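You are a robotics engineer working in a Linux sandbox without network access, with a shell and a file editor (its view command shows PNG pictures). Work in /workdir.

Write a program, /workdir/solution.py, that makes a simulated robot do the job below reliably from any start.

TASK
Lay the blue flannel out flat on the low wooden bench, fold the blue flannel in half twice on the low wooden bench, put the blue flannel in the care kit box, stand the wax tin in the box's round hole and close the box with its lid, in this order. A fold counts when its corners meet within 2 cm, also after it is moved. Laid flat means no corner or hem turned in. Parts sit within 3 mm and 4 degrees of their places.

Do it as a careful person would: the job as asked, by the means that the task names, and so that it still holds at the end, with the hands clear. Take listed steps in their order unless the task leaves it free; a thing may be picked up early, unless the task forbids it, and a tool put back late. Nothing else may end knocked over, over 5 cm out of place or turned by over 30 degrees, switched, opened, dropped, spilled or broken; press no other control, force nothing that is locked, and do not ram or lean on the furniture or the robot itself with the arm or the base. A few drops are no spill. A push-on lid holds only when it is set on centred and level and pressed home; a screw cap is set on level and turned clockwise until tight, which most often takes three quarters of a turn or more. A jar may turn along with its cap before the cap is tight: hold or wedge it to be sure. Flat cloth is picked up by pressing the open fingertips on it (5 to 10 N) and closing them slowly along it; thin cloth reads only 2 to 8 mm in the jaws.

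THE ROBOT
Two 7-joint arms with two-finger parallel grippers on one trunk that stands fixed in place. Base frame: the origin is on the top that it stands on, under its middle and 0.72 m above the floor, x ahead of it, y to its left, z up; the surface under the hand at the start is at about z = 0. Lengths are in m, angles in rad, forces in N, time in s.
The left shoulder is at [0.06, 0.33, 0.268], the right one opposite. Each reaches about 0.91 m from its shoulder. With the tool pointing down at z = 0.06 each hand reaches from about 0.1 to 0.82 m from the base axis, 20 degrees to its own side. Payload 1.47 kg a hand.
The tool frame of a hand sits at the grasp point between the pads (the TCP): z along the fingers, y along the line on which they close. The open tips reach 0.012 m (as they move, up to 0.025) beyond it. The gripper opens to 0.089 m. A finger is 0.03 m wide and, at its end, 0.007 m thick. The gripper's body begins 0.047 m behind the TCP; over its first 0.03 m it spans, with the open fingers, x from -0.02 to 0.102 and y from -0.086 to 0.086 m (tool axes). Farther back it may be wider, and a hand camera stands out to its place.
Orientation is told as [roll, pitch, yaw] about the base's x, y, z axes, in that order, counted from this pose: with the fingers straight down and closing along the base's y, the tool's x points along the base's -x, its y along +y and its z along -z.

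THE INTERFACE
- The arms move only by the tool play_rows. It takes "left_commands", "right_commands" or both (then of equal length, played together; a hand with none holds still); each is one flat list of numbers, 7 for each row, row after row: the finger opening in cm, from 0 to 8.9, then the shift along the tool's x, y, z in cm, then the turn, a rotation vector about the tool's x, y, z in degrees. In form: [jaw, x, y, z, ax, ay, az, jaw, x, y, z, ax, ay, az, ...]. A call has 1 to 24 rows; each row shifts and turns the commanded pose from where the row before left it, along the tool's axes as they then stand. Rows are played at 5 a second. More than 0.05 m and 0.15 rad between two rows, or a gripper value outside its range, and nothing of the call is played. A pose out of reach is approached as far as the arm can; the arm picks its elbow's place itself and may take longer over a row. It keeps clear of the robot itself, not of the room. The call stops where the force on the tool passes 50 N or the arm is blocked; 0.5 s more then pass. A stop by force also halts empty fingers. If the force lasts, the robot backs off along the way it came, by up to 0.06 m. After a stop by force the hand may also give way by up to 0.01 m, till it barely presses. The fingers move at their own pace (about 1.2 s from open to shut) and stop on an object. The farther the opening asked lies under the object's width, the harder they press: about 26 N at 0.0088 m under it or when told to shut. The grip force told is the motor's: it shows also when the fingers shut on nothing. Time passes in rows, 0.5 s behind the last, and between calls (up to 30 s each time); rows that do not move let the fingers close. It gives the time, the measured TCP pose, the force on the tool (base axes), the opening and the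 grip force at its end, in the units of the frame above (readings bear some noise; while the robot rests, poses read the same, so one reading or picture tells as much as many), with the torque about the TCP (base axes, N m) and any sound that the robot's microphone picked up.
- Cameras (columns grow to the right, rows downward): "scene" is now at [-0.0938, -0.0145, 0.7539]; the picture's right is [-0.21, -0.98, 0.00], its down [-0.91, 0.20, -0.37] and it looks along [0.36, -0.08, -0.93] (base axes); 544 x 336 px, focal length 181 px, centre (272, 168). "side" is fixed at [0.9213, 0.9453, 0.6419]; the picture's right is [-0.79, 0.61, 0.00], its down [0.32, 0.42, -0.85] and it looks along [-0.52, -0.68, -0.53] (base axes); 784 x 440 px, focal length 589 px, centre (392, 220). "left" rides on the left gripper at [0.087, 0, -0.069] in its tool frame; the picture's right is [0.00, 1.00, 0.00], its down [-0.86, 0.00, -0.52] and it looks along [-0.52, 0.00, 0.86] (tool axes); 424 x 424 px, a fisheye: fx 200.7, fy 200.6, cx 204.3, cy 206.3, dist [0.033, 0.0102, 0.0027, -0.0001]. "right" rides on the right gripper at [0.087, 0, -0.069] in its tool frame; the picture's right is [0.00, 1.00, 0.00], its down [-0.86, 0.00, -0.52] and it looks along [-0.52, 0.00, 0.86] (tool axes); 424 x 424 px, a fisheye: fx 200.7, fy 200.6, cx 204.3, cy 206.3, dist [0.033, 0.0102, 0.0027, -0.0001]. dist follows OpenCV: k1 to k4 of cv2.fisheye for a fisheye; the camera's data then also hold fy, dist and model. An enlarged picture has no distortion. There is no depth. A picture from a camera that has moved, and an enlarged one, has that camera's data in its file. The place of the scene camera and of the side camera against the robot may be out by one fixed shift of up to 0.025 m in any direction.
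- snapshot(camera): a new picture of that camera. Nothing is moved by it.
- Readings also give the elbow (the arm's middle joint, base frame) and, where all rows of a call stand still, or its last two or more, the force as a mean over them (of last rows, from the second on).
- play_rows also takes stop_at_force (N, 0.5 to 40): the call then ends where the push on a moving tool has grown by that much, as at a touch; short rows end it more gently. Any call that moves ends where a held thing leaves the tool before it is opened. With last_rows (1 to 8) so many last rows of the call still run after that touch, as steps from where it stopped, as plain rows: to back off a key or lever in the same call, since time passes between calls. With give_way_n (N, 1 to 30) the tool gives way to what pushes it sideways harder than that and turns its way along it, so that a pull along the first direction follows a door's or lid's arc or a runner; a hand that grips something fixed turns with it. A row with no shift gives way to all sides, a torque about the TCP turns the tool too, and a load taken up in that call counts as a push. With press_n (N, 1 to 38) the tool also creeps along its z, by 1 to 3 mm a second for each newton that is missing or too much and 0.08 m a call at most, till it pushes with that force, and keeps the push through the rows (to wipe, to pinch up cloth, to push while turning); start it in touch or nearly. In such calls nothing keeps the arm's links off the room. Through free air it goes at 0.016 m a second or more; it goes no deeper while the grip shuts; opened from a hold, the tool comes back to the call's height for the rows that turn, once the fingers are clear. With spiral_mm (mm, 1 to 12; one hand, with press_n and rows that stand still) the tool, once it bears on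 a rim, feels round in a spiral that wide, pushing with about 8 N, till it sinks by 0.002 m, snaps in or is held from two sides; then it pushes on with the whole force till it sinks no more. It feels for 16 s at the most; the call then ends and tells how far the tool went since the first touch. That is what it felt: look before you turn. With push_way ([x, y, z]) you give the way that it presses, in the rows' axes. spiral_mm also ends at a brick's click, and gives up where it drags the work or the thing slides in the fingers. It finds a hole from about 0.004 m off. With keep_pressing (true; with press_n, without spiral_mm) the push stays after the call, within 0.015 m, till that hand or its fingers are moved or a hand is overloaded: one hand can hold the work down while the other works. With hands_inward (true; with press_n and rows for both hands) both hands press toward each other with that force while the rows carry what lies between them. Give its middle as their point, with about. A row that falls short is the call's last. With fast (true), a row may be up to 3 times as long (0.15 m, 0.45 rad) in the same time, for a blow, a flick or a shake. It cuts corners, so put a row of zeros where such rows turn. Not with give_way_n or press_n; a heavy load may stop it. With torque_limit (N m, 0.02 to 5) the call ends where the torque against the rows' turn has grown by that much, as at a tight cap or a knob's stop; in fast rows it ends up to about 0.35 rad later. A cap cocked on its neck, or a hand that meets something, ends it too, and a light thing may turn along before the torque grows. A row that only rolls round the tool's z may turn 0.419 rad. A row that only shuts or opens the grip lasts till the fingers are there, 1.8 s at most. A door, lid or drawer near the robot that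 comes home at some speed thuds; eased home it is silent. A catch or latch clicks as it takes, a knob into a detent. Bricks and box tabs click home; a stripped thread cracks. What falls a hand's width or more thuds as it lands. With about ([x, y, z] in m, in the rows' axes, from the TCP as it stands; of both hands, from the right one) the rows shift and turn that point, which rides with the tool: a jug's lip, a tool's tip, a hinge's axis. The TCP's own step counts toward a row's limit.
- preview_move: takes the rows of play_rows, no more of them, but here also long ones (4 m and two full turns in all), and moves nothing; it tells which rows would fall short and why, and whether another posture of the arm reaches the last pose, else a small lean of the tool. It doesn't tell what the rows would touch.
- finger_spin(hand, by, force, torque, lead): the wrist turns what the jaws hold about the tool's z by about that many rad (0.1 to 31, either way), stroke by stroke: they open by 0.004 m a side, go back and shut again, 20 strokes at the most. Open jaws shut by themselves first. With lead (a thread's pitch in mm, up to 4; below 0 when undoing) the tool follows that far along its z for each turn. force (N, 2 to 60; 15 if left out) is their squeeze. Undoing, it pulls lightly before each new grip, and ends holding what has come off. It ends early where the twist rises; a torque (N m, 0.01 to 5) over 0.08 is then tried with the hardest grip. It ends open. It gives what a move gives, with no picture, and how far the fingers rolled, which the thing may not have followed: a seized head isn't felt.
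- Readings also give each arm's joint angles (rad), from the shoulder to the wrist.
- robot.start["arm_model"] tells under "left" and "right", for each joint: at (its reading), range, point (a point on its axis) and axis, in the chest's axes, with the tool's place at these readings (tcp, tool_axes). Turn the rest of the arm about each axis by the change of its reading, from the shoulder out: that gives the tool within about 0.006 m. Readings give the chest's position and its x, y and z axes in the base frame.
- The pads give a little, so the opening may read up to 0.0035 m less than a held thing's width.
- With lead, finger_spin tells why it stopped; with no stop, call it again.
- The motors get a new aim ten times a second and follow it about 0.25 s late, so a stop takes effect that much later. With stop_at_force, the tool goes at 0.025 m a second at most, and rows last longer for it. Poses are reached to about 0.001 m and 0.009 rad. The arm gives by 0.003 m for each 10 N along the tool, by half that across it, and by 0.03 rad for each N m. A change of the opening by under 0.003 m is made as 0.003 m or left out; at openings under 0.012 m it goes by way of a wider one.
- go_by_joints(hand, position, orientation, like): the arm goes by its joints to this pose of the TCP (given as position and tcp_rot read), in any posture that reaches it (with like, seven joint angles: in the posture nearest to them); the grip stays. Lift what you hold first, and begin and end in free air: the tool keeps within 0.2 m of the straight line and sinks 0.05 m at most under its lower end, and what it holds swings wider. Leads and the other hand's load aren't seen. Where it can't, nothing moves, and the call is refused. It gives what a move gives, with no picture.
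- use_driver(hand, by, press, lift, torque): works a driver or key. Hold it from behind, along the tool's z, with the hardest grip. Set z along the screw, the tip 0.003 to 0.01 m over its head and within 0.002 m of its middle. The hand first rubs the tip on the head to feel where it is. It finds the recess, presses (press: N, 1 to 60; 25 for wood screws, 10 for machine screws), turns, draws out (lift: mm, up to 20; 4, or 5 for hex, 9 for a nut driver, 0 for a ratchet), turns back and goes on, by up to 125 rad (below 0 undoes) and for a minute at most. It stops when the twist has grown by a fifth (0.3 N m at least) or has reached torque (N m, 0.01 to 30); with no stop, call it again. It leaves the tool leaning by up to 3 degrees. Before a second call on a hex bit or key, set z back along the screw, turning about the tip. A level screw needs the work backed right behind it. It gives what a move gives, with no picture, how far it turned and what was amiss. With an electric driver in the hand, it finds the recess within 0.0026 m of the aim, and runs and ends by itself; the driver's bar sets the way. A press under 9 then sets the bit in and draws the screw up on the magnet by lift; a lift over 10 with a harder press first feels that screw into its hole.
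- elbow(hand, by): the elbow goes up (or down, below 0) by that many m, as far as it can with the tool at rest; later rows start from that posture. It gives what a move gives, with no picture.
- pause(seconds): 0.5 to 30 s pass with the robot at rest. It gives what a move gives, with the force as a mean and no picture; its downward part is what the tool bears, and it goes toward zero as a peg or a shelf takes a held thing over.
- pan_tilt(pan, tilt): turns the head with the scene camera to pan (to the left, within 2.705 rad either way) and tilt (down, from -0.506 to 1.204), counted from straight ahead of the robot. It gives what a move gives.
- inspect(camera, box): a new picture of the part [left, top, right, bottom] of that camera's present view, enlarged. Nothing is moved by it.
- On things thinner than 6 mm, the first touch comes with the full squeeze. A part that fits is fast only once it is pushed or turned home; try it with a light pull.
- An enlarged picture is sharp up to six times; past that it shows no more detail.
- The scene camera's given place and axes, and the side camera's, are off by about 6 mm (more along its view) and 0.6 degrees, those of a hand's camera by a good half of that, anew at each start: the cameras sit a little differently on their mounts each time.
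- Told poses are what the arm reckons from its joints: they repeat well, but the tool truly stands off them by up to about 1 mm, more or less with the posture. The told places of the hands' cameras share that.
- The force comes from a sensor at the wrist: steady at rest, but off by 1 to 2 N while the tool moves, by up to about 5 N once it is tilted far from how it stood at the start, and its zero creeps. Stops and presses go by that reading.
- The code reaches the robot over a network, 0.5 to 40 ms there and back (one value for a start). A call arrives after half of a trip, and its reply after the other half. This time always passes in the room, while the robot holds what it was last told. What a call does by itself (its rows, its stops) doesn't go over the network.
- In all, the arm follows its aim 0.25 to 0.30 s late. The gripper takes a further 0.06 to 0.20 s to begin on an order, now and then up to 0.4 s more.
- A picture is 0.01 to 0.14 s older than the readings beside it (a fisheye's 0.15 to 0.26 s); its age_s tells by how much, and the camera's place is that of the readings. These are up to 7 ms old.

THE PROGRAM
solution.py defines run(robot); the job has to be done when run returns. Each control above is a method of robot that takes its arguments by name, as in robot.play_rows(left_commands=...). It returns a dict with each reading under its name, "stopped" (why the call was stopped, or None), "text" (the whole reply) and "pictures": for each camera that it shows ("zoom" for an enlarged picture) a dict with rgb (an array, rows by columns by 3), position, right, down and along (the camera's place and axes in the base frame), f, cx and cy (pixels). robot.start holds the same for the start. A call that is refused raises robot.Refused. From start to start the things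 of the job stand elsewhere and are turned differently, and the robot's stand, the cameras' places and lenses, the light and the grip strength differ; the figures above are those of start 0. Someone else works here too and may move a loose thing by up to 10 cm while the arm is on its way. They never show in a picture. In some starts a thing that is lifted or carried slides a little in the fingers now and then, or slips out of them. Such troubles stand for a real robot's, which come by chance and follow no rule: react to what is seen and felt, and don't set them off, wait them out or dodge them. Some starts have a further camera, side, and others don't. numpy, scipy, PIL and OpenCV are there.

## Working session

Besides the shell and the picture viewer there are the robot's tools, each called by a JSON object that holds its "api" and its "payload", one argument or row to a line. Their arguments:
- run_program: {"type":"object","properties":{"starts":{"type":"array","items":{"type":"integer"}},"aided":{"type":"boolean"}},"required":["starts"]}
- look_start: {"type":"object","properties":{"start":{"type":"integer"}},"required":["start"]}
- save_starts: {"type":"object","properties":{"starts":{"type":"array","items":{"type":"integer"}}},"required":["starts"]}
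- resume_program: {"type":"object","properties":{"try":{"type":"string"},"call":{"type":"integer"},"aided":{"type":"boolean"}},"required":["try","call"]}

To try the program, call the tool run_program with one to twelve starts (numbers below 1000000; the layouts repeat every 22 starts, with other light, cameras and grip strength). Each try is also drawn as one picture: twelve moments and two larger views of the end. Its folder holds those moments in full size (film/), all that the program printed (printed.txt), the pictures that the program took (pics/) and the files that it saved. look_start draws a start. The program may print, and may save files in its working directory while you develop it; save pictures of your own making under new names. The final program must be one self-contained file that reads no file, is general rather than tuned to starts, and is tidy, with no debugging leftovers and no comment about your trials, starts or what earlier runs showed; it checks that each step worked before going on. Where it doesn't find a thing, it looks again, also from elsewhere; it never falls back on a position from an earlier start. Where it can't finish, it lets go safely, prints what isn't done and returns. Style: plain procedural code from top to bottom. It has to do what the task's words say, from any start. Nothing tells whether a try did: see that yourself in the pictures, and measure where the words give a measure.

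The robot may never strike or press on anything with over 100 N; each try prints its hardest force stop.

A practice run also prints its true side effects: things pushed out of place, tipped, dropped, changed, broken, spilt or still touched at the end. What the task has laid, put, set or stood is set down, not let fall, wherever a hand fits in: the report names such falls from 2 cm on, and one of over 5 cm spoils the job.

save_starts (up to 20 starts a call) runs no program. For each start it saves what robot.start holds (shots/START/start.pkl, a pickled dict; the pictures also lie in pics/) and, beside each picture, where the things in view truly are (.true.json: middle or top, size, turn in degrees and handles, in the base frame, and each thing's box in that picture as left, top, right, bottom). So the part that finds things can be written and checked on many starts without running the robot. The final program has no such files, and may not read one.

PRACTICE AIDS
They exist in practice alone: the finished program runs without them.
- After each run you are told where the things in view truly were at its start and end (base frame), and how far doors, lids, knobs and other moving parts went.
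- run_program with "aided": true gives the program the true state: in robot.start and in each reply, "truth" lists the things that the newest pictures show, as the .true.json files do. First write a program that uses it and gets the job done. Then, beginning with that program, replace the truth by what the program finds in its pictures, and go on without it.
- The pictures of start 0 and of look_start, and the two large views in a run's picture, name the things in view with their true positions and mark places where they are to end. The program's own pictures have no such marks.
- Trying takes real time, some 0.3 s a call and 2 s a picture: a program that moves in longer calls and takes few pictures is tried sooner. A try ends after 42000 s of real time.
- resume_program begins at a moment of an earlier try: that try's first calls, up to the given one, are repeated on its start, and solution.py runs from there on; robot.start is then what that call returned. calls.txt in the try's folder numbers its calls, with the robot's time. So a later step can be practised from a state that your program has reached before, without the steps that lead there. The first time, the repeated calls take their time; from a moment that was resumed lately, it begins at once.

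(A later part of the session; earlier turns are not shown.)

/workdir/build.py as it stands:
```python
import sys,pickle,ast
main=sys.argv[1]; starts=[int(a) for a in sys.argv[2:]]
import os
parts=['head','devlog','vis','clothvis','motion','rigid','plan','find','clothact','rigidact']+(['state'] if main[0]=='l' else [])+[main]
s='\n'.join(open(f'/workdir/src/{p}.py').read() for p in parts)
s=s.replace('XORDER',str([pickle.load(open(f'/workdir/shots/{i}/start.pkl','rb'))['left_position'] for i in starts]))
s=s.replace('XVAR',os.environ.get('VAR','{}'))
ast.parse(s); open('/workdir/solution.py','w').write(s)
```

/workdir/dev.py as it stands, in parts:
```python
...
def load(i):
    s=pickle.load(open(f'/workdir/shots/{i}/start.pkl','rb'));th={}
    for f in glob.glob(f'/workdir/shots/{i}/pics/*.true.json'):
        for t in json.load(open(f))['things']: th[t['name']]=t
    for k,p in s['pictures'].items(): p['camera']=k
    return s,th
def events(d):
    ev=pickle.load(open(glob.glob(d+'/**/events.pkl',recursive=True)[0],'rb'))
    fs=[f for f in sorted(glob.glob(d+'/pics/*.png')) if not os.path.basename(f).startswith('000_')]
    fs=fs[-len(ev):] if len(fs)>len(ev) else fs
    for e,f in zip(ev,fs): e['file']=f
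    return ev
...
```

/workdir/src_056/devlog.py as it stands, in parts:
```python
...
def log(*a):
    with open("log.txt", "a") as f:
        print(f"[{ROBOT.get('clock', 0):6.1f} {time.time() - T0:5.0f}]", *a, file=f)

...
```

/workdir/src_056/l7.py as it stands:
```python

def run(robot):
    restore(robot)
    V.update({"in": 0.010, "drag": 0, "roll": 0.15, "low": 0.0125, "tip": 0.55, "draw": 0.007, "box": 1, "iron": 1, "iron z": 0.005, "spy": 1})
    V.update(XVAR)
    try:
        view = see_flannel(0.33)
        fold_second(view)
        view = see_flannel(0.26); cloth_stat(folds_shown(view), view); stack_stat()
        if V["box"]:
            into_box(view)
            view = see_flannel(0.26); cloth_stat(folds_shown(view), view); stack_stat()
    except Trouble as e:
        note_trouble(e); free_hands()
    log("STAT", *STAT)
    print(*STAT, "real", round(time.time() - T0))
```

```bash
cd /workdir && cat src/rigidact.py; cat st.sh; cat ed.py
```

```text
# ---------------------------------------------------------------- handling the tin and the lid

def grasp(grip, least, most):
    """Comes down on a thing, shuts the left hand on it and checks its width."""
    must(move({"left": changed(grip, z=grip[2] + 0.03)}))
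    must(move({"left": grip}, step=0.01, stop_at_force=8))
    must(move({"left": changed(grip, jaw=0)}, rest=2))
    note_bite(["left"])
    if not least < width("left") < most:
        raise Trouble("the fingers missed")


def carry(name, path, **options):
    """Moves what the left hand holds; should it slip out, it is looked for where the hand then was."""
    stopped = move({"left": path}, **options)
    AT[name][:3] = measured("left")[[0, 1, 3]]
    must(stopped)


def seat(goal):
    """Lowers what the left hand holds to the goal, feeling for the way in if it meets an edge. Returns how far it stays above."""
    must(move({"left": changed(goal, z=goal[2] + 0.014)}, step=0.02, rest=1))
    move({"left": changed(goal, z=goal[2] - 0.004)}, step=0.002, stop_at_force=4)
    STAT.append("touch%.1f" % (1000 * (measured("left")[2] - goal[2])))
    if measured("left")[2] > goal[2] + 0.002:
        play({"left": [measured("left")] * 3}, press_n=8, spiral_mm=5)
        STAT.append("spiral%.1f" % (1000 * (measured("left")[2] - goal[2])))
    return measured("left")[2] - goal[2]


def release():
    p = changed(measured("left"), jaw=width("left") + 0.022)
    must(move({"left": p}, rest=2))
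    must(move({"left": leaned("left", changed(p, z=max(p[2] + 0.05, 0.1), toward=(0, 0)))}, step=0.02))


def height_at(xy, about, yaw, press=0, rub=0.0):
    """Presses on a top with the shut fingertips and tells how high it is. One that is too high is rubbed round, so that it drops in."""
    p = leaned("left", pose(xy, about, yaw, 0))
    travel({"left": changed(p, z=about + 0.06)})
    must(move({"left": changed(p, z=about + 0.016)}, step=0.01, jaw_step=0.02, rest=1))
    move({"left": changed(p, z=about - 0.008)}, step=0.002, stop_at_force=3)
    top = measured("left")[2]
    STAT.append("top%.1f" % (1000 * top))
    if press and (top > about + 0.0015 or not rub):
        turns = np.arange(0, 7.1, np.pi / 4) if rub else np.zeros(4)
        play({"left": [changed(p, xy=xy + by, z=top) for by in [0, 0, *(rub * heading(turns)), 0, 0]]}, press_n=press)
        top = min(top, measured("left")[2] + 0.0003 * press)
        STAT.append("pressed%.1f" % (1000 * top))
    must(move({"left": changed(p, z=about + 0.06, jaw=0.02)}, step=0.02))
    return top


def tin_turn(end_yaw):
    """The hand's yaw at the tin: with the camera away from the mast and the fingers clear of the box."""
    tin, box = AT["tin"][:2], footprint("box")
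    if point_gaps(tin, box) < 0:
        return end_yaw
    wanted = end_yaw + wrap(angle_of(-tin) - end_yaw) * (point_gaps(tin, box) > 0.1)
    yaws = within_turn("left", tin, wanted + np.radians(np.arange(-90, 91, 10)))
    return yaws[(np.minimum(shapes_gap(rectangle(tin, yaws, (0.03, 0.125)), box), 0.012) - 0.001 * np.abs(yaws - wanted)).argmax()]


def place_tin():
    """Tells whether the tin stands in the hole; if not, carries it there, low over the bench."""
    end_yaw = best_turn("left", pose(AT["box"], 0.1, AT["box"][2] + np.pi / 2, 0), 2 * np.pi)[3]
    locate("box", end_yaw)
    hole, outward = placed(AT["box"], HOLE), left_of(heading(AT["box"][2]))
    end_yaw += wrap(angle_of(outward) - end_yaw)
    locate("tin", tin_turn(end_yaw))
    tin, top, yaw = AT["tin"][:2].copy(), TIN_TOP, tin_turn(end_yaw)
    gap = point_gaps(tin, footprint("box"))
    boxed = gap < 0
    if boxed:
        top = height_at(tin, TIN_TOP + FLOOR, end_yaw, 4 * (np.linalg.norm(tin - hole[:2]) < 0.008), 0.005)
        STAT.append("tin off%.1f" % (1000 * np.linalg.norm(tin - hole[:2])))
        if top < TIN_TOP + FLOOR + 0.0015 and np.linalg.norm(tin - hole[:2]) < 0.012:
            return True
    grip = pose(tin, top - 0.014 - 0.005 * (not boxed), yaw, 0.078)
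    must(move({"left": changed(grip, z=0.08)}))
    grasp(grip, 0.046, 0.056)
    ready = pose(hole[:2] + 0.087 * outward, 0.03, end_yaw, 0)
    if boxed:
        path = [changed(grip, z=0.07, jaw=0), changed(ready, z=0.07)]
    else:
        clear = tin + unit(tin - AT["box"][:2]) * 1.5 * max(0.07 - gap, 0)
        along = heading(AT["box"][2]) * np.clip((clear - ready[:2]) @ heading(AT["box"][2]), -0.19, 0.19)
        path = [changed(grip, z=0.03, jaw=0), changed(grip, xy=clear, z=0.03, jaw=0), changed(ready, xy=ready[:2] + along)]
    carry("tin", path + [ready], step=0.03, rest=1)
    TAG[0] = "tin held"
    pic, hand = picture("left"), measured("left")
    held, plain = fit_rings([pic], np.r_[hand[:2], 0, hand[2] + top - grip[2]], lifts=np.arange(-0.008, 0.005, 0.002))
    hole, plainer = fit_rings([pic], np.r_[hole[:2], 0, INSERT], (HOLE_RADIUS,))
    foot = held[3] - TIN_TOP - hand[2]
    STAT.append("held x%.1f z%.1f s%.2f/%.2f" % ((held[:2] - hand[:2]) @ outward * 1000, foot * 1000, plain, plainer))
    if min(plain, plainer) < 0.5 or np.linalg.norm(held[:2] - hand[:2]) > 0.0055:
        raise Trouble("the tin has slid in the fingers")
    goal = leaned("left", pose(hole[:2] + hand[:2] - held[:2], FLOOR - foot, hand[3], 0))
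    carry("tin", [changed(p, z=RIM + 0.005 - foot) for p in (ready, goal)], step=0.035)
    seat(goal)
    release()
    return False


def lid_turns():
    """The hand's yaws at the lid and at the box, with the lid's short side along the hand's x."""
    options = []
    for k, m in product(range(-4, 3), range(-4, 3)):
        path = [pose(AT["lid"], 0.1, AT["lid"][2] + k * np.pi, 0), pose(AT["box"], 0.1, AT["box"][2] + m * np.pi, 0)]
        options.append((10 * min(wrist_room("left", path), 0.9) - abs(path[1][3] - path[0][3]), path[0][3], path[1][3]))
    return max(options)[1:]


def see_lid():
    """Measures the lid from two places, with its height and its tilt. Returns the hand's yaw at the lid."""
    pic = locate("lid", lid_turns()[0])
    TAG[0] = "lid close"
    yaw = lid_turns()[0]
    near = look_from("left", leaned("left", pose(AT["lid"], AT["lid"][3] + 0.11, yaw, OPEN)))
    lid, share = fit_lid([pic, near], AT["lid"], np.eye(6))
    check("lid", lid, share)
    if share < 0.5:
        raise Trouble("the lid is not where it was")
    AT["lid"] = lid
    return lid_turns()[0]


def place_lid():
    """Tells whether the lid sits on the box; if not, sets it on, or else down in front of the box for a new start."""
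    if point_gaps(AT["lid"][:2], footprint("box")) > 0.05:
        locate("box", lid_turns()[1])
    yaw, lid = see_lid(), AT["lid"].copy()
    end_yaw, on_bench = lid_turns()[1], lid[3] < LID_TOP + 0.005
    STAT.append("lid z%.1f t%.1f" % (1000 * lid[3], np.degrees(np.hypot(*lid[4:]))))
    if abs(lid[3] - LID_SEATED) < 0.008 and np.hypot(*lid[4:]) < 0.05:
        spot = lid[:2] + 0.04 * unit(SHOULDER["left"] - lid[:2])
        if height_at(spot, LID_SEATED, angle_of(lid[:2] - spot) - np.pi / 2, 12) < LID_SEATED + 0.0018:
            return True
    grip = leaned("left", pose(placed(lid, [0, 0, 0.005]), max(lid[3], LID_TOP) + 0.005 if not on_bench else LID_TOP + 0.005, yaw, 0.06))
    must(move({"left": changed(grip, z=grip[2] + 0.06)}))
    grasp(grip, 0.012, 0.028)
    toward = heading(AT["box"][2]) * np.sign(heading(AT["box"][2]) @ AT["box"][:2])
    ready = pose(AT["box"][:2] - 0.27 * toward, 0.035, end_yaw, 0)
    goal = leaned("left", pose(AT["box"], LID_SEATED + 0.005, end_yaw, 0))
    if on_bench:
        carry("lid", [changed(grip, z=0.035, jaw=0), ready], step=0.025, turn=0.08, rest=1)
        TAG[0] = "lid held"
        pic, hand = picture("left"), measured("left")
        held, share = fit_lid([pic], np.r_[hand[:2], hand[3], hand[2] - 0.005, 0, 0], np.vstack([np.r_[heading(hand[3]), 0, 0, 0, 0], np.eye(6)[2:5]]),
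                              (0.007, 0.002))
        check("lid", held, share)
        off = held[:2] - hand[:2]
        STAT.append("held x%.1f z%.1f a%.1f s%.2f" % (off @ heading(hand[3]) * 1000, (held[3] - hand[2] + 0.005) * 1000, np.degrees(held[2] - hand[3]), share))
        if share < 0.75 or held[3] < hand[2] - 0.009 or np.linalg.norm(off) > 0.005:
            raise Trouble("the lid has slid in the fingers")
        goal = changed(goal, xy=goal[:2] - off, yaw=end_yaw - held[2] + hand[3])
        carry("lid", [changed(ready, z=0.09), changed(goal, z=0.09)], step=0.03)
        if seat(goal) < 0.0035:
            AT["lid"] = np.r_[AT["box"][:3], LID_SEATED, 0, 0]
            release()
            return False
    carry("lid", [changed(measured("left"), z=0.095), changed(ready, z=0.095), ready], step=0.025)
    AT["lid"][3:] = LID_TOP, 0, 0
    free_hands()
    return False


def persist(step, what):
    """Repeats a step till it finds its work done."""
    for _ in range(V["tries"]):
        try:
            if step():
                return
        except Trouble as trouble:
            note_trouble(trouble)
            free_hands()
    raise Trouble(what)
#!/bin/bash
# usage: st.sh NNN [width]
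for d in $(ls -d runs/$1_start* | sort -t t -k3 -n); do echo "== ${d#*_}"; sed -n '/STAT/,$p' $d/log.txt | grep -v '^ *$' | grep -v STAT | sed 's/sNone/s-/; s/!! the flannel would not lie as it should/LIMIT/; s/drag0 / /g; s/pair//g' | cut -c1-${2:-230}; done
def sub(path, old, new, count=1):
    path='/workdir/src/'+path+'.py'; s=open(path).read()
    assert old in s, (path, old[:60])
    open(path,'w').write(s.replace(old,new,count))
def cut(path, start, end, new):
    path='/workdir/src/'+path+'.py'; s=open(path).read(); a=s.index(start); b=s.index(end,a) if end else len(s)
    open(path,'w').write(s[:a]+new+s[b:])
```

```bash
cd /workdir && ./st.sh 056 200 | grep -E "==| s2 |s- a0.2" | cut -c1-210; cat src/l7.py; cat src/state.py | cut -c1-300
```

```text
== start44
 30s s- a0.28 [ 60 109] o0.28 z56: (l2* r3) tease l2(60,24):70 
== start45
 266s s- a0.28 [19] o0.27 z28: 0(7 2 z2) 1(5 -8 z1) 2(-9 4 z2) 3(-3 1 z9) askew0.0/1.1 peel170/104 skim l3.0/r0.8 skim r1.5 skim r3.0 span100 LIMIT
== start48
== start51
 28s s- a0.28 [ 73 106] o0.28 z55: (l2* r3) tease l2(60,24):70 
== start52
 270s s2 a0.27 [9] o0.27 z17: 0(5 -2 z3) 1(1 2 z3) 2(-3 1 z1) 3(-3 -1 z8) dress5  F1.5 
 283s s2 a0.27 [8] o0.27 z17: 0(5 -2 z3) 1(1 1 z3) 2(-3 -0 z1) 3(-3 1 z5) l10.8 l10.4 l10.8 
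 308s s2 a0.26 [24] o0.27 z29: 0(9 2 z8) 1(4 5 z7) 2(-4 7 z6) 3(-9 -15 z12) dress5  F0.5 LIMIT
== start53
 254s s2 a0.28 [17] o0.27 z23: 0(5 3 z1) 1(4 -8 z1) 2(-8 4 z2) 3(-1 2 z7) dress5  F0.1 
 269s s- a0.28 [17] o0.27 z23: 0(6 2 z1) 1(4 -9 z1) 2(-8 3 z2) 3(-2 3 z5) askew0.0/1.1 peel169/104 skim l2.9/r1.2 skim r4.4 span100 LIMIT
== start55
 277s s2 a0.27 [16] o0.27 z18: 0(5 1 z4) 1(4 -7 z2) 2(-8 4 z2) 3(-2 2 z8) dress5  F-0.5 
 291s s2 a0.27 [16] o0.27 z17: 0(5 1 z3) 1(4 -7 z2) 2(-8 3 z2) 3(-1 3 z6) l10.0 l3.7 l3.7 
 319s s2 a0.25 [15] o0.26 z30: 0(6 1 z10) 1(3 -3 z8) 2(-2 4 z9) 3(-8 -1 z13) dress4  F-0.4 LIMIT
== start56
== start57
 32s s- a0.29 [ 98 117] o0.28 z55: (l2* r3)drag40 tease l2(60,24):70 tease r3(60,44):70 share0.65 
 265s s2 a0.27 [16] o0.27 z22: 0(6 1 z3) 1(3 -1 z2) 2(-10 -0 z1) 3(0 0 z8) dress5  F-0.2 
 278s s2 a0.27 [16] o0.27 z22: 0(6 1 z3) 1(3 -2 z2) 2(-10 -1 z1) 3(0 2 z6) l11.2 l10.9 l10.9 
 305s s- a0.26 [23] o0.27 z37: 0(10 1 z8) 1(7 -0 z6) 2(-6 4 z6) 3(-12 -4 z13) drag out skim l3.9 skim l2.9 LIMIT
== start60
 33s s- a0.25 [ 89 118] o0.25 z54: (l2* r3)drag62 tease l2(24,48):70 tease r3(60,48):70 share0.84 refused 
 303s s- a0.28 [21] o0.27 z30: 0(10 -1 z2) 1(8 -8 z1) 2(-9 6 z3) 3(-9 4 z6) askew0.0/1.1 peel-177/99 skim l4.1/r3.2 span95 LIMIT
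== start61
== start63
 30s s- a0.29 [ 79 113] o0.30 z62: (l2* r3)drag33 (60,60)z-0.1 l2.8 (60,56)z0.2 r2.5 span257 
 243s s2 a0.27 [19] o0.27 z22: 0(7 0 z2) 1(4 -4 z1) 2(-11 3 z1) 3(0 1 z8) dress5  F0.3 
 257s s2 a0.27 [19] o0.27 z22: 0(7 0 z2) 1(4 -4 z1) 2(-11 3 z1) 3(1 1 z7) l4.5 l3.1 l3.1 
 284s s2 a0.26 [14] o0.26 z35: 0(7 -1 z8) 1(5 -4 z7) 2(-6 4 z6) 3(-5 0 z13) dress5  F0.4 LIMIT

def run(robot):
    restore(robot)
    V.update({"in": 0.010, "drag": 0.008, "rub": 0.018, "rub n": 3, "roll": 0.15, "low": 0.0125, "tip": 0.55, "draw": 0.007, "box": 1, "iron": 0, "iron z": 0.005, "spy": 1})
    V.update(XVAR)
    try:
        view = see_flannel(0.33)
        fold_second(view)
        view = see_flannel(0.26); cloth_stat(folds_shown(view), view); stack_stat()
        if V["box"]:
            into_box(view)
            view = see_flannel(0.26); cloth_stat(folds_shown(view), view); stack_stat()
    except Trouble as e:
        note_trouble(e); free_hands()
    log("STAT", *STAT)
    print(*STAT, "real", round(time.time() - T0))
def restore(robot):
    ROBOT.update(robot.start, robot=robot)
    ROBOT["bench pictures"] = []
    JAW.update({h: (0 if ROBOT[h + "_grasp_force"] > 5 else width(h)) for h in HANDS})
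    MOUNT.update({k: np.array(v) for k, v in {'left': [-0.0014, 0.00332, 0.00349, 0.00943, 0.0, 0.00174], 'right': [0.0, 0.0, 0.0, 0.0, 0.0, 0.0]}.items()})
    AT.update(box=np.array([0.686, 0.254] + [np.radians(45.0), RIM, 0, 0]), lid=np.array([0.22, -0.223] + [np.radians(43.0), LID_TOP, 0, 0]), tin=np.array([0.126, -0.011] + [0, TIN_TOP, 0, 0]), flannel=np.array([0.39, 0.086]))
    BENCH[:] = [4.847, 4.5387, 4.2056]
    AT["creases"] = [heading(np.radians(-54))]
    if type(robot).__name__ != "Mock": SIDECAM["side"] = {k: np.array(v) for k, v in {'position': [1.4364, 0.1484, 0.3572], 'right': [0.0678, 0.9977, 0.0], 'down': [0.2215, -0.0151, -0.9751], 'along': [-0.9728, 0.0662, -0.222], 'f': 543.4, 'cx': 392.0, 'cy': 220.0}.items()}
    if type(robot).__name__ == "Mock": robot.cloth = rectangle(AT["flannel"], angle_of(AT["creases"][0]), (0.148, 0.296)); robot.box[:2] = AT["box"][:2]; robot.lid[:3] = AT["lid"][:3]
```

```bash
cd /workdir && ./st.sh 056 260 | sed -n '/start56/,/start57/p;/start61/,/start63/p;/start44/,/start45/p;/start48/,/start52/p'; grep -h -E "refused|fell short" runs/056_start56/log.txt runs/056_start61/log.txt | cut -c1-420 | head -20
```

```text
== start44
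 variant 1 @22
 30s s- a0.28 [ 60 109] o0.28 z56: (l2* r3) tease l2(60,24):70 
 58s s- a0.35 [ 95 105] o0.37 z50: (l2* r3) (60,54)z-0.4 l2.7 (60,60)z0.0 r3.2 span257 
 134s s- a0.97 D19/19 [276 287 287 293] o0.98 z13: hem0 299 lx:44/rx:44 
 155s s0 a0.99 D16/18 [286 288 294 295] o1.00 z7: diag 13 in45 pull10.3 
 174s s0 a1.00 D-4/-1 [288 293 294 294] o0.99 z8: way-61 turn-15 tip0.35 l2.7/r2.7 sym-129,-129,125,131 l2.7/r2.7 
 214s s1 a0.51 [2 4] o0.51 z12: hem l way7 turn-22 tip0.55 l3.2/r4.8 sym129,-132,-130,127 l3.2/r3.6 sym128,-131,-129,126 l2.4/r4.4 sym124,-128,-127,123 !! the fingers got a poor bite 
 313s s- a0.49 [4 4] o0.49 z20: askew0.0/0.0 peel119/240 skim l2.4/r4.0 skim r3.2 span260 LIMIT
== start45
== start48
 variant 2 @27
 34s s- a0.30 [101 109] o0.30 z57: (l2* r3) tease l2(60,50):70 
 63s s- a0.38 [107 112] o0.38 z47: (l2* r3) (60,60)z0.2 l2.8 (60,60)z0.2 r2.8 span262 
 138s s- a0.98 D21/20 [278 286 288 293] o0.97 z11: hem0 299 lx:41/rx:41 
 159s s0 a0.99 D21/21 [286 287 294 295] o0.98 z8: diag 13 in45 pull11.3 
 180s s0 a1.00 D1/0 [289 292 294 295] o0.99 z8: way-54 turn-7 tip0.35 l2.8/r2.8 sym-129,-128,128,131 l2.8/r2.8 
 220s s1 a0.52 [1 5] o0.51 z10: hem l way13 turn-22 tip0.55 l4.8/r3.1 sym132,-132,-134,128 l4.8/r3.1 
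    top [134 127 126 126] 
    landed [136 126 115 130] z26 F0.1 
    ironed [133 127 116 127] z18 F-0.2 
 264s s- a0.30 [43] o0.30 z18: 0(7 -16 z4) 1(1 10 z4) 2(-10 23 z10) 3(1 -17 z8) askew0.0/1.1 peel-171/128 skim l0.8/r0.8 skim l4.5/r0.0 skim r2.5 span232 LIMIT
== start51
 variant 1 @22
 28s s- a0.28 [ 73 106] o0.28 z55: (l2* r3) tease l2(60,24):70 
 56s s- a0.36 [ 89 106] o0.36 z51: (l2* r3) (60,46)z-0.7 l2.9 (60,60)z0.1 r2.9 span257 
 130s s- a0.97 D18/19 [277 286 286 292] o0.96 z15: hem0 301 lx:42/rx:41 
 151s s0 a1.00 D15/15 [285 289 293 295] o0.98 z8: diag 13 in45 pull9.3 
 171s s0 a1.02 D1/1 [291 294 295 296] o0.99 z7: diag 13 in45 pull4.9 
 190s s0 a1.01 D-2/-3 [290 293 295 296] o0.98 z7: way-52 turn-7 tip0.35 l2.9/r2.9 sym-128,-130,127,133 l2.9/r2.9 
 230s s1 a0.52 [2 4] o0.51 z10: hem l way8 turn-30 tip0.55 l3.2/r3.6 sym129,-137,-129,128 l2.9/r3.6 sym122,-142,-135,122 l2.3/r4.4 sym134,-148,-132,132 !! the fingers got a poor bite 
 326s s- a0.50 [ 3 15] o0.50 z17: askew0.0/0.0 peel128/248 skim l2.9/r2.9 span268 LIMIT
== start52
== start56
 variant 2 @26
 35s s- a0.34 [102 114] o0.34 z51: (l2* r3) tease l2(60,32):70 tease r3(60,46):70 share0.42 
 68s s- a0.36 [114 118] o0.35 z51: (l2* r3) (36,36)z1.9 tease l2(36,36):70 
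 104s s- a0.38 [111 134 166 192] o0.37 z44: (l2* r3) (32,56)z1.1 l2.7 (60,52)z-0.1 r2.0 span253 
 162s s- a0.90 [231 284 292 295] o0.88 z30: refused !! the right hand fell short 
 212s s0 a0.99 D23/21 [286 291 291 292] o0.98 z9: hem0 294 lx:30/r1:9 
 234s s- a1.00 D27/23 [281 291 292 295] o0.98 z10: hem1 282 lx:0/rx:36 
 255s s0 a1.00 D26/22 [286 287 293 295] o0.98 z9: diag 13 in45 pull11.7 
 275s s0 a1.03 D10/6 [294 295 296 296] o1.00 z9: diag 13 in45 pull6.5 
 296s s0 a1.02 D4/0 [293 294 294 296] o0.99 z9: way-58 turn-15 tip0.35 l2.7/r2.7 sym-131,-129,130,130 l2.7/r2.7 LIMIT
== start57
== start61
 variant 1 @26
 33s s- a0.30 [ 89 103] o0.30 z50: (l2* r3)drag47 tease l2(60,22):70 tease r3(60,16):62 share0.83 
 68s s- a0.38 [132 134 171 224] o0.38 z57: (l2* rx)drag168 tease l2(60,20):70 
 96s s- a0.48 [122 155 223 237] o0.48 z55: (l2* r3) (60,60)z0.3 l2.4 (60,60)z-0.1 r2.7 span257 
 161s s- a0.97 D25/16 [277 280 286 292] o0.96 z19: hem0 291 lx:39/rx:18 
 183s s- a1.00 D37/24 [278 282 289 291] o0.98 z12: hem1 292 l2:30/r1:0 
 204s s- a0.99 D37/25 [279 281 286 289] o0.97 z12: hem2 298 l2:26/rx:0 
 225s s- a0.99 D37/25 [279 280 285 292] o0.97 z11: hem0 291 lx:32/r1:2 
 246s s- a0.97 D42/28 [280 280 281 290] o0.96 z15: (l2* rx)drag31 (60,60)z0.4 l2.7 (lx* r1) refused !! the right hand was stopped on its way: the right hand fell short LIMIT
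== start63
[ 164.8   943] refused right [ 0.1749  0.1733  0.08   -2.18    0.      0.      0.    ] refused: it found no way there; nothing moved
[ 180.6  1031] fell short right [ 0.1731  0.1771  0.1    -2.182   0.0086 -0.0121  0.04  ] clock: 180.6
<run_path>.Trouble: the right hand fell short
 162s sNone a0.90 [231 284 292 295] o0.88 z30: refused !! the right hand fell short 
[ 286.9  1674] refused right [ 0.5253  0.2295  0.1    -2.2262  0.      0.      0.04  ] refused: it found no way there; nothing moved
[ 292.9  1701] fell short right [ 0.5253  0.2295  0.1    -2.2262  0.      0.      0.089 ] clock: 292.9
<run_path>.Trouble: the right hand was stopped on its way: the right hand fell short
 246s sNone a0.97 D42/28 [280 280 281 290] o0.96 z15: pair(l2* rx)drag31 (60,60)z0.4 l2.7 pair(lx* r1)drag0 refused !! the right hand was stopped on its way: the right hand fell short !! the flannel would not lie as it should
```

```bash
cd /workdir && grep -H -E "^\[.*\] (refused|fell short|stopped)" runs/04[3-9]_start*/log.txt runs/05*_start*/log.txt | grep -v "stop_at_force\|push on the\|has grown\|touch" | sed 's/runs\///; s/log.txt://' | cut -c1-260 | head -70
```

```text
043_start10/[ 170.5  1162] refused right [ 0.1512  0.1633  0.08   -2.2736  0.      0.      0.    ] refused: it found no way there; nothing moved
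043_start13/[ 297.7  2133] stopped stopped in row 9 (left hand): the force on the tool changed by as much as was asked; the commanded pose now lies on the row's line, as far along as the tool got
043_start13/[ 313.3  2182] stopped stopped in row 10 (left hand): the force on the tool changed by as much as was asked; the commanded pose now lies on the row's line, as far along as the tool got
043_start13/[ 338.3  2262] stopped stopped in row 7 (left hand): the held thing left the tool; the commanded pose is now the measured one
043_start13/[ 362.6  2342] stopped stopped in row 10 (left hand): the force on the tool changed by as much as was asked; the commanded pose now lies on the row's line, as far along as the tool got
043_start13/[ 377.7  2387] stopped stopped in row 12 (left hand): the force on the tool changed by as much as was asked; the commanded pose now lies on the row's line, as far along as the tool got
043_start15/[ 389.2  2449] stopped stopped in row 23 (left hand): the held thing left the tool; the commanded pose is now the measured one
043_start15/[ 421.4  2539] stopped stopped in row 9 (left hand): the force on the tool changed by as much as was asked; the commanded pose now lies on the row's line, as far along as the tool got
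043_start15/[ 436.1  2580] stopped stopped in row 12 (left hand): the force on the tool changed by as much as was asked; the commanded pose now lies on the row's line, as far along as the tool got
043_start15/[ 455.8  2635] stopped stopped in row 10 (left hand): the held thing left the tool; the commanded pose is now the measured one
043_start15/[ 492.7  2740] stopped stopped in row 8 (left hand): the force on the tool changed by as much as was asked; the commanded pose now lies on the row's line, as far along as the tool got
043_start15/[ 527.1  2897] stopped stopped in row 11 (left hand): the force on the tool changed by as much as was asked; the commanded pose now lies on the row's line, as far along as the tool got
043_start19/[ 376.4  2377] stopped stopped in row 5 (left hand): the force on the tool changed by as much as was asked; the commanded pose now lies on the row's line, as far along as the tool got
043_start19/[ 382.6  2409] stopped stopped in row 3 (left hand): it sank and bears again, or is held from two sides; the commanded pose is now the measured one
043_start19/[ 396.9  2451] stopped stopped in row 11 (left hand): the force on the tool changed by as much as was asked; the commanded pose now lies on the row's line, as far along as the tool got
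043_start19/[ 418.0  2511] stopped stopped in row 8 (left hand): the held thing left the tool; the commanded pose is now the measured one
043_start19/[ 450.7  2608] stopped stopped in row 5 (left hand): the force on the tool changed by as much as was asked; the commanded pose now lies on the row's line, as far along as the tool got
043_start19/[ 472.9  2744] stopped stopped in row 2 (left hand): the force on the tool changed by as much as was asked; the commanded pose now lies on the row's line, as far along as the tool got
043_start19/[ 495.0  2805] stopped stopped in row 5 (left hand): the held thing left the tool; the commanded pose is now the measured one
043_start19/[ 526.4  2897] stopped stopped in row 10 (left hand): the force on the tool changed by as much as was asked; the commanded pose now lies on the row's line, as far along as the tool got
043_start19/[ 541.5  2940] stopped stopped in row 12 (left hand): the force on the tool changed by as much as was asked; the commanded pose now lies on the row's line, as far along as the tool got
043_start20/[ 120.2   741] stopped stopped in row 4 (left hand): the held thing left the tool; the commanded pose is now the measured one
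043_start21/[ 355.9  2220] refused right [ 0.3324 -0.5163  0.2    -1.25   -0.      0.      0.04  ] refused: it found no way there; nothing moved
043_start21/[ 391.4  2372] refused right [ 0.521   0.235   0.1    -2.2284  0.      0.      0.032 ] refused: it found no way there; nothing moved
043_start21/[ 398.4  2446] fell short right [ 0.521   0.235   0.1    -2.2284  0.      0.      0.04  ] clock: 398.4
043_start4/[ 366.2  2269] stopped stopped in row 17 (left hand): the held thing left the tool; the commanded pose is now the measured one
043_start4/[ 396.2  2355] stopped stopped in row 20 (left hand): the held thing left the tool; the commanded pose is now the measured one
043_start4/[ 397.3  2358] stopped stopped in row 1 (left hand): the force on the tool changed by as much as was asked; the commanded pose now lies on the row's line, as far along as the tool got
043_start4/[ 424.2  2435] stopped stopped in row 2 (left hand): the force on the tool changed by as much as was asked; the commanded pose now lies on the row's line, as far along as the tool got
043_start4/[ 451.8  2513] stopped stopped in row 6 (left hand): the force on the tool changed by as much as was asked; the commanded pose now lies on the row's line, as far along as the tool got
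043_start4/[ 462.8  2571] stopped stopped in row 3 (left hand): it sank and bears again, or is held from two sides; the commanded pose is now the measured one
043_start4/[ 477.1  2611] stopped stopped in row 11 (left hand): the force on the tool changed by as much as was asked; the commanded pose now lies on the row's line, as far along as the tool got
043_start5/[ 298.8  2250] stopped stopped in row 1 (left hand): the force on the tool changed by as much as was asked; the commanded pose now lies on the row's line, as far along as the tool got
044_start10/[  48.1   180] refused right [ 0.4191 -0.0194  0.08   -1.1062  0.      0.      0.    ] refused: it found no way there; nothing moved
044_start13/[ 547.7  3958] stopped stopped in row 1 (right hand): the force on the tool changed by as much as was asked; the commanded pose now lies on the row's line, as far along as the tool got
044_start16/[  47.8   188] refused right [ 0.3794  0.0912  0.08   -0.8057  0.      0.      0.    ] refused: it found no way there; nothing moved
044_start18/[  46.7   175] refused right [ 0.3259  0.0002  0.08   -0.5582  0.      0.      0.    ] refused: it found no way there; nothing moved
045_start10/[  48.1   177] refused right [ 0.4192 -0.0192  0.08   -1.1002  0.      0.      0.    ] refused: it found no way there; nothing moved
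045_start13/[ 246.7  1744] stopped stopped in row 13 (left hand): the held thing left the tool; the commanded pose is now the measured one
045_start13/[ 265.8  1947] stopped stopped in row 5 (right hand): the held thing left the tool; the commanded pose is now the measured one
045_start13/[ 362.2  2898] stopped stopped in row 11 (left hand): the held thing left the tool; the commanded pose is now the measured one
045_start18/[  44.1   171] refused right [ 0.3259  0.      0.08   -0.5523  0.      0.      0.    ] refused: it found no way there; nothing moved
045_start19/[ 196.4  1400] stopped stopped in row 10 (left hand): the held thing left the tool; the commanded pose is now the measured one
045_start19/[ 240.2  1916] stopped stopped in row 8 (left hand): the held thing left the tool; the commanded pose is now the measured one
045_start19/[ 243.2  1954] stopped stopped in row 8 (right hand): the held thing left the tool; the commanded pose is now the measured one
045_start19/[ 387.7  3264] stopped stopped in row 4 (right hand): the held thing left the tool; the commanded pose is now the measured one
045_start2/[ 281.0  2010] stopped stopped in row 4 (right hand): the held thing left the tool; the commanded pose is now the measured one
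045_start2/[ 538.2  4630] stopped stopped in row 3 (right hand): the held thing left the tool; the commanded pose is now the measured one
045_start8/[ 506.1  4063] fell short left [ 0.3878  0.136   0.12   -0.911   0.      0.      0.051 ] clock: 506.1
045_start9/[ 163.4  1097] refused right [ 0.3324 -0.5163  0.2    -1.447  -0.      0.      0.04  ] refused: it found no way there; nothing moved
045_start9/[ 347.1  2787] stopped stopped in row 10 (left hand): the held thing left the tool; the commanded pose is now the measured one
045_start9/[ 442.5  3526] stopped stopped in row 9 (right hand): the held thing left the tool; the commanded pose is now the measured one
046_start0/[ 359.1  3965] stopped stopped in row 1 (right hand): the held thing left the tool; the commanded pose is now the measured one
046_start0/[ 374.6  4177] stopped stopped in row 17 (left hand): the force on the tool changed by as much as was asked; the commanded pose now lies on the row's line, as far along as the tool got
046_start14/[ 626.8  6216] stopped stopped in row 3 (right hand): the held thing left the tool; the commanded pose is now the measured one
046_start15/[ 416.5  3189] stopped stopped in row 5 (left hand): the force on the tool changed by as much as was asked; the commanded pose now lies on the row's line, as far along as the tool got
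046_start15/[ 452.5  3449] stopped stopped in row 10 (left hand): the force on the tool changed by as much as was asked; the commanded pose now lies on the row's line, as far along as the tool got
046_start15/[ 483.1  3580] stopped stopped in row 10 (left hand): the force on the tool changed by as much as was asked; the commanded pose now lies on the row's line, as far along as the tool got
046_start15/[ 498.7  3640] stopped stopped in row 11 (left hand): the force on the tool changed by as much as was asked; the commanded pose now lies on the row's line, as far along as the tool got
046_start17/[ 382.2  3040] stopped stopped in row 6 (left hand): the held thing left the tool; the commanded pose is now the measured one
046_start17/[ 383.1  3044] stopped stopped in row 1 (left hand): the force on the tool changed by as much as was asked; the commanded pose now lies on the row's line, as far along as the tool got
046_start17/[ 417.1  3190] stopped stopped in row 10 (left hand): the force on the tool changed by as much as was asked; the commanded pose now lies on the row's line, as far along as the tool got
046_start17/[ 431.3  3246] stopped stopped in row 10 (left hand): the force on the tool changed by as much as was asked; the commanded pose now lies on the row's line, as far along as the tool got
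046_start17/[ 464.9  3392] stopped stopped in row 8 (left hand): the force on the tool changed by as much as was asked; the commanded pose now lies on the row's line, as far along as the tool got
046_start17/[ 497.9  3603] stopped stopped in row 11 (left hand): the force on the tool changed by as much as was asked; the commanded pose now lies on the row's line, as far along as the tool got
046_start5/[ 417.9  3536] fell short left [ 0.5243 -0.1504  0.1525 -2.9038  0.      0.      0.    ] clock: 417.9
046_start5/[ 425.6  3669] stopped stopped in row 7 (right hand): the force on the tool changed by as much as was asked; the commanded pose now lies on the row's line, as far along as the tool got
046_start6/[ 238.5  1899] refused right [ 0.1832  0.1844  0.08   -2.186   0.      0.      0.    ] refused: it found no way there; nothing moved
046_start6/[ 254.4  2012] stopped stopped in row 3 (left hand): the arm was blocked (arm near the other arm); the commanded pose is now the measured one
046_start7/[ 317.2  2614] stopped stopped in row 1 (left hand): the force on the tool changed by as much as was asked; the commanded pose now lies on the row's line, as far along as the tool got
```

```bash
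cd /workdir && for d in 056_start56 056_start61 046_start6 043_start10; do echo $d; grep -h "work place" runs/$d/log.txt | tail -2; grep -h "seen" runs/$d/log.txt | sed -n '3,6p' | cut -c1-200; done; grep -h "work place" runs/05[36]_start*/log.txt | cut -c16- | sort | uniq | awk '{print}' | cut -c1-120 | shuf -n 24 --random-source=build.py
```

```text
056_start56
[  81.4   351] work place [0.38 0.15] [0.7071 0.7071] room 0.03157132540222095 arms 0.03336862076124686
[ 116.8   527] work place [0.38 0.15] [0.7071 0.7071] room 0.03157132540222095 arms 0.03336862076124686
[ 103.7   475] seen None true [[0.438, -0.063, 0.001], [0.534, -0.008, 0.002], [0.602, 0.143, 0.001], [0.347, 0.035, 0.002]] 0.37 0.044
[ 162.3   936] seen None true [[0.382, -0.035, 0.002], [0.55, 0.207, 0.002], [0.378, 0.36, 0.015], [0.171, 0.166, 0.013]] 0.88 0.03
[ 211.6  1119] seen 0 true [[0.384, -0.001, 0.003], [0.554, 0.229, 0.002], [0.331, 0.417, 0.004], [0.158, 0.183, 0.009]] 0.98 0.009
[ 233.6  1197] seen None true [[0.376, 0.018, 0.003], [0.557, 0.233, 0.001], [0.347, 0.44, 0.005], [0.161, 0.216, 0.01]] 0.98 0.01
056_start61
[ 258.4  1394] work place [0.47 0.08] [0.7071 0.7071] room 0.022623643496385903 arms 0.05622285330501753
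[ 286.9  1643] work place [0.47 0.08] [0.7071 0.7071] room 0.022623643496385903 arms 0.05622285330501753
[  95.6   438] seen None true [[0.443, -0.031, 0.001], [0.531, 0.054, 0.002], [0.476, 0.285, 0.001], [0.308, 0.046, 0.005]] 0.48 0.055
[ 161.4  1006] seen None true [[0.371, -0.041, 0.006], [0.575, 0.168, 0.002], [0.383, 0.372, 0.001], [0.187, 0.177, 0.019]] 0.96 0.019
[ 182.9  1103] seen None true [[0.382, -0.011, 0.006], [0.567, 0.211, 0.002], [0.354, 0.409, 0.001], [0.184, 0.184, 0.012]] 0.98 0.012
[ 204.4  1177] seen None true [[0.378, 0.001, 0.006], [0.565, 0.221, 0.002], [0.359, 0.42, 0.001], [0.183, 0.201, 0.012]] 0.97 0.012
046_start6
[ 279.7  2116] work place [0.41 0.12] [0.6088 0.7934] room 0.016754057496367 arms 0.007041068575543485
[ 582.0  4705] work place [0.41 0.12] [0.6088 0.7934] room 0.016786034338444313 arms 0.007041068575543485
[  87.5   426] seen None true [[0.375, -0.052, 0.001], [0.469, -0.011, 0.001], [0.525, 0.214, 0.001], [0.307, 0.025, 0.002]] 0.37 0.046
[ 159.7  1236] seen None true [[0.362, -0.019, 0.003], [0.513, 0.204, 0.002], [0.371, 0.384, 0.001], [0.174, 0.197, 0.001]] 0.83 0.026
[ 236.0  1890] seen None true [[0.335, -0.015, 0.001], [0.521, 0.184, 0.002], [0.371, 0.379, 0.001], [0.164, 0.183, 0.001]] 0.85 0.023
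[ 279.7  2116] seen None true [[0.368, 0.02, 0.001], [0.538, 0.234, 0.002], [0.32, 0.428, 0.001], [0.149, 0.194, 0.004]] 0.94 0.013
043_start10
[ 278.7  1723] work place [0.43 0.05] [0.7071 0.7071] room 0.022110704967867267 arms 0.05203875011202208
[ 278.7  1723] work place [0.33 0.14] [0.7071 0.7071] room 0.02513381780153806 arms 0.017044018945934658
[  93.9   482] seen None true [[0.4, -0.029, 0.001], [0.495, 0.033, 0.002], [0.528, 0.152, 0.001], [0.293, 0.004, 0.001]] 0.33 0.048
[ 168.2  1157] seen None true [[0.308, -0.046, 0.006], [0.519, 0.153, 0.002], [0.37, 0.336, 0.001], [0.132, 0.176, 0.001]] 0.86 0.029
[ 193.2  1238] seen None true [[0.333, -0.016, 0.006], [0.51, 0.212, 0.002], [0.331, 0.397, 0.001], [0.134, 0.2, 0.001]] 0.9 0.019
[ 267.4  1679] seen None true [[0.38, -0.009, 0.001], [0.513, 0.187, 0.002], [0.325, 0.387, 0.001], [0.143, 0.163, 0.003]] 0.86 0.023
work place [0.36 0.12] [0.7071 0.7071] room 0.07208412069063763 arms 0.048123948306302955
work place [0.37 0.13] [0.7071 0.7071] room 0.05683464387541491 arms 0.0444104898439536
work place [0.39 0.15] [0.7071 0.7071] room 0.024914020792176916 arms 0.036023867380463925
work place [0.38 0.15] [0.7071 0.7071] room 0.03157132540222095 arms 0.03336862076124686
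work place [0.4  0.16] [0.7071 0.7071] room 0.015399993714147325 arms 0.030519336454507218
work place [0.39 0.15] [0.7071 0.7071] room 0.02531892070553951 arms 0.036023867380463925
work place [0.38 0.17] [0.7071 0.7071] room 0.023121202506036095 arms 0.017589837758936883
work place [0.36 0.08] [0.7071 0.7071] room 0.046539807737138755 arms 0.029933126937824267
work place [0.41 0.12] [0.6088 0.7934] room 0.017820835229821544 arms 0.007041068575543485
work place [0.36 0.09] [0.7071 0.7071] room 0.04472202434975531 arms 0.03435686946537206
work place [0.37 0.13] [0.7071 0.7071] room 0.05702153902493941 arms 0.0444104898439536
work place [0.35 0.17] [0.6088 0.7934] room 0.021272645026358478 arms 0.016778251345458683
work place [0.43 0.06] [0.7071 0.7071] room 0.06113062975627517 arms 0.0494740059536041
work place [0.36 0.12] [0.7071 0.7071] room 0.06038939366884538 arms 0.048123948306302955
work place [0.39 0.16] [0.7071 0.7071] room 0.022683133056053087 arms 0.03167274016595087
work place [0.4  0.16] [0.7071 0.7071] room 0.01601084772013306 arms 0.030519336454507218
work place [0.36 0.12] [0.7071 0.7071] room 0.07244105744004048 arms 0.048123948306302955
work place [0.37 0.13] [0.7071 0.7071] room 0.05818172541261514 arms 0.0444104898439536
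work place [0.38 0.15] [0.7071 0.7071] room 0.029756072492022334 arms 0.03336862076124686
work place [0.35 0.17] [0.6088 0.7934] room 0.02187185536471144 arms 0.016778251345458683
work place [0.37 0.12] [0.6088 0.7934] room 0.04072509727835992 arms 0.03649149861657963
work place [0.36 0.12] [0.7071 0.7071] room 0.07175336960195591 arms 0.048123948306302955
work place [0.4  0.17] [0.7071 0.7071] room 0.009092858683417943 arms 0.030871154125160977
work place [0.43 0.05] [0.7071 0.7071] room 0.020449137087586 arms 0.05203875011202208
```

```bash
cd /workdir && grep -A3 -E "^(16[0-9]|17[0-9]|18[0-1])\." runs/056_start56/moves.txt | head -14 | cut -c1-250; grep -A22 "fell short right" runs/056_start56/log.txt | head -30 | cut -c1-220;  grep -A22 "fell short right" runs/056_start61/log.txt | head -24 | cut -c1-220
```

```text
160.8 go_by_joints l [ 0.358  0.179  0.296 -4.063] [ 0.44 -0.49  0.02  2.24  0.01  1.4  -0.46] 0.0402 0.1 r [ 0.332 -0.517  0.2   -1.25 ] [-0.5  -0.48 -0.09  2.5  -0.04  1.11 -2.45] 0.0402 0.0
162.3 play_rows l [ 0.358  0.179  0.296 -4.063] [ 0.44 -0.49  0.02  2.24  0.01  1.4  -0.46] 0.0889 0.1 r [ 0.332 -0.517  0.2   -1.25 ] [-0.5  -0.48 -0.09  2.5  -0.04  1.11 -2.45] 0.0402 0.0
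164.8 go_by_joints l [ 0.366  0.357  0.08  -2.575] [-0.68 -0.42  0.64  2.77  0.36  0.74  0.21] 0.0889 0.2 r [ 0.332 -0.516  0.2   -1.25 ] [-0.5  -0.48 -0.09  2.5  -0.04  1.11 -2.45] 0.0402 0.0
170.3 play_rows l [ 0.366  0.357  0.08  -2.576] [-0.68 -0.42  0.63  2.77  0.36  0.74  0.21] 0.0889 0.1 r [ 0.255  0.129  0.092 -2.096] [ 0.42  0.34  0.79  2.07 -0.31  0.86  0.34] 0.0402 0.1
171.4 play_rows l [ 0.366  0.357  0.08  -2.576] [-0.68 -0.42  0.63  2.77  0.36  0.74  0.21] 0.0889 0.0 r [ 0.174  0.173  0.081 -2.177] [ 0.63  0.41  0.77  2.01 -0.37  0.86  0.64] 0.0402 0.0
173.0 play_rows l [ 0.366  0.357  0.051 -2.576] [-0.71 -0.3   0.67  2.79  0.33  0.63  0.24] 0.0 18.0 r [ 0.174  0.174  0.05  -2.182] [ 0.67  0.48  0.72  2.02 -0.43  0.8   0.69] 0.0 22.6
174.9 play_rows l [ 0.366  0.357  0.017 -2.567] [-0.76 -0.16  0.73  2.82  0.24  0.45  0.32] 0.0 20.2 r [ 0.176  0.173  0.018 -2.181] [ 0.71  0.54  0.67  2.04 -0.49  0.72  0.72] 0.0 22.6
176.1 play_rows l [ 0.373  0.347  0.006 -2.58 ] [-0.78 -0.09  0.76  2.81  0.18  0.39  0.38] 0.0 20.5 r [ 0.185  0.166  0.005 -2.18 ] [ 0.7   0.55  0.65  2.05 -0.51  0.7   0.72] 0.0 22.5
179.5 play_rows l [ 0.331  0.411  0.001 -2.576] [-0.82 -0.16  0.6   2.9   0.23  0.38  0.12] 0.0 20.0 r [ 0.173  0.177  0.001 -2.182] [ 0.75  0.57  0.63  2.03 -0.54  0.69  0.77] 0.0 23.2
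180.6 play_rows l [ 0.33   0.412  0.099 -2.575] [-0.76 -0.56  0.5   2.82  0.34  0.86  0.02] 0.0402 0.1 r [ 0.172  0.176  0.077 -2.18 ] [ 0.67  0.42  0.74  2.01 -0.38  0.85  0.66] 0.0402 0.0
184.4 play_rows l [ 0.33   0.412  0.099 -2.574] [-0.76 -0.56  0.5   2.82  0.34  0.86  0.02] 0.0402 0.0 r [ 0.213  0.121  0.12  -2.18 ] [ 0.46  0.17  0.81  2.15 -0.17  0.88  0.41] 0.0402 0.0
187.3 go_by_joints l [ 0.655  0.239  0.326 -2.398] [ 0.17  0.51 -0.02  0.99  0.01  1.64  0.89] 0.0402 0.1 r [ 0.213  0.121  0.12  -2.18 ] [ 0.46  0.17  0.81  2.15 -0.17  0.88  0.41] 0.0402 0.0
190.3 go_by_joints l [ 0.655  0.238  0.325 -2.398] [ 0.17  0.51 -0.02  1.    0.01  1.64  0.89] 0.0402 0.1 r [ 0.332 -0.516  0.2   -2.178] [-0.58 -0.48 -0.02  2.5  -0.01  1.12 -1.56] 0.0402 0.1
[ 180.6  1031] fell short right [ 0.1731  0.1771  0.1    -2.182   0.0086 -0.0121  0.04  ] clock: 180.6
left_position: [0.3302, 0.4117, 0.1241]
left_tcp_rot: [-0.005, 0.0, -2.575]
left_wrist_force: [0.6, 0.1, 0.0]
left_torque: [-0.02, 0.07, -0.01]
left_grip_width: 0.0402
left_grasp_force: 0.1
left_joint angles: [-0.759, -0.562, 0.503, 2.82, 0.339, 0.855, 0.016]
left_elbow: [-0.008, 0.2312, 0.5402]
right_position: [0.1719, 0.1757, 0.1023]
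right_tcp_rot: [0.003, 0.005, -2.18]
right_wrist_force: [0.1, 0.1, 0.2]
right_torque: [-0.04, 0.03, 0.0]
right_grip_width: 0.0402
right_grasp_force: 0.0
right_joint angles: [0.667, 0.417, 0.74, 2.009, -0.38, 0.85, 0.658]
right_elbow: [0.1592, -0.2069, 0.5202]
right hand out of reach, approached as far as the arm can: row 3 (row 3: the arm would meet the other arm; short by 0.02 m and 0.0 rad)
left joints allow a turn about the tool's z of: [0.0, -2.094]
right joints allow a turn about the tool's z of: [0.0, -4.189]
chest position: [0.0002, -0.0001, 0.268]
chest axes: [[1.0, 0.0, 0.0], [0.0, 1.0, 0.0], [0.0, 0.0, 1.0]]
head pan, tilt: [-0.166, 1.18]
[ 292.9  1701] fell short right [ 0.5253  0.2295  0.1    -2.2262  0.      0.      0.089 ] clock: 292.9
left_position: [0.3648, 0.3955, 0.0425]
left_tcp_rot: [-0.002, 0.002, -0.845]
left_wrist_force: [0.4, -0.4, 0.0]
left_torque: [0.03, 0.1, -0.01]
left_grip_width: 0.0027
left_grasp_force: 28.3
left_joint angles: [-0.67, -0.127, 0.489, 2.808, 0.136, 0.454, 1.99]
left_elbow: [0.082, 0.3162, 0.5649]
right_position: [0.5183, 0.2191, 0.1399]
right_tcp_rot: [-0.004, 0.005, -2.285]
right_wrist_force: [-0.3, -0.2, -0.3]
right_torque: [0.02, -0.06, 0.01]
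right_grip_width: 0.0888
right_grasp_force: 0.1
right_joint angles: [0.862, 1.23, 0.063, 0.361, -0.056, 1.545, 0.028]
right_elbow: [0.2489, -0.105, 0.3159]
right hand out of reach, approached as far as the arm can: row 11 (row 11: the arm is stretched; short by 0.02 m and 0.052 rad)
right joints allow a turn about the tool's z of: [3.142, -3.142]
chest position: [0.0001, 0.0, 0.2679]
chest axes: [[1.0, 0.0, 0.0], [0.0, 1.0, 0.0], [0.0, 0.0, 1.0]]
head pan, tilt: [0.475, 1.183]
[ 292.9  1701] Traceback (most recent call last):
```

```bash
cd /workdir && cat > tinq.py <<'E'
import glob,pickle,re,sys,numpy as np
for d in sorted(glob.glob('runs/0[2-5]*_start*')):
    try: ev=pickle.load(open(d+'/events.pkl','rb'))
    except Exception: continue
    if not any(e['tag'] in('tin held','tin') for e in ev): continue
    seq=[]
    for e in ev:
        if e['tag'] in('tin','tin held'):
            for t in e.get('truth') or []:
                if t['name']=='red wax tin':
                    s=('H' if e['tag']=='tin held' else '')+'%.0f/%.0f'%(t['centre'][2]*1000,t['tilt'])
                    if not seq or seq[-1]!=s: seq.append(s)
    txt=open(d+'/log.txt').read()
    print(d[5:],' '.join(seq),'left',txt.count('held thing left the tool;'))
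E
python3 tinq.py | cut -c1-150
```

```text
028_start0 16/0 H28/1 21/0 left 1
028_start1 16/0 H30/0 21/0 H30/0 21/0 H29/1 26/11 H29/11 21/0 H29/1 left 3
028_start10 16/0 H33/0 21/0 left 3
028_start11 16/0 H32/0 21/0 H29/1 21/0 left 0
028_start3 16/0 left 0
028_start4 16/0 left 3
028_start5 16/0 left 0
028_start6 16/0 H32/0 21/0 left 3
028_start7 16/0 H31/0 21/0 left 0
028_start8 16/0 H33/0 26/12 H28/12 26/13 H27/13 26/11 H25/9 left 3
028_start9 16/0 H33/0 21/0 left 3
032_start0 16/0 H34/0 21/0 left 0
032_start1 16/0 H31/0 21/0 left 0
032_start10 16/0 H33/0 21/0 left 0
032_start2 16/0 H35/0 left 3
032_start3 16/0 H30/0 16/0 H33/0 left 0
032_start4 16/0 H34/1 21/0 left 0
032_start5 16/0 H30/0 21/0 left 1
032_start6 16/0 H31/0 left 3
032_start7 16/0 H33/0 16/0 H32/0 left 0
032_start8 16/0 H32/0 left 0
033_start6 16/0 H35/0 25/10 H25/10 26/12 H24/12 26/12 H24/12 left 3
037_start10 16/0 H33/0 21/0 left 0
037_start11 16/0 H32/0 16/0 H33/0 21/0 left 0
037_start4 16/0 H31/0 21/0 left 0
037_start5 16/0 left 3
038_start13 16/0 H33/0 21/0 left 0
038_start19 16/0 H33/0 21/0 left 3
038_start4 16/0 H31/0 21/0 left 1
039_start13 16/0 H26/0 21/0 left 0
039_start16 16/0 H33/0 21/0 left 0
039_start19 16/0 H31/0 21/0 left 0
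039_start2 16/0 H31/0 21/0 left 0
039_start21 16/0 H33/1 21/0 left 0
040_start10 16/0 H34/0 21/0 left 3
040_start18 16/0 H35/1 21/0 left 3
040_start19 16/0 H33/1 16/180 left 9
040_start2 16/0 H32/0 21/0 left 6
040_start21 16/0 H33/1 left 9
040_start3 16/0 H33/1 16/0 H32/0 21/0 left 0
043_start13 16/0 H34/0 21/0 left 3
043_start15 16/0 H33/1 21/0 left 6
043_start19 16/0 H32/1 21/0 left 6
043_start4 16/0 H34/0 16/0 H34/0 21/0 left 6
046_start15 16/0 H32/0 21/0 left 0
046_start17 16/0 H33/1 21/0 left 3
046_start7 16/0 H16/0 16/0 H32/1 21/0 left 0
```

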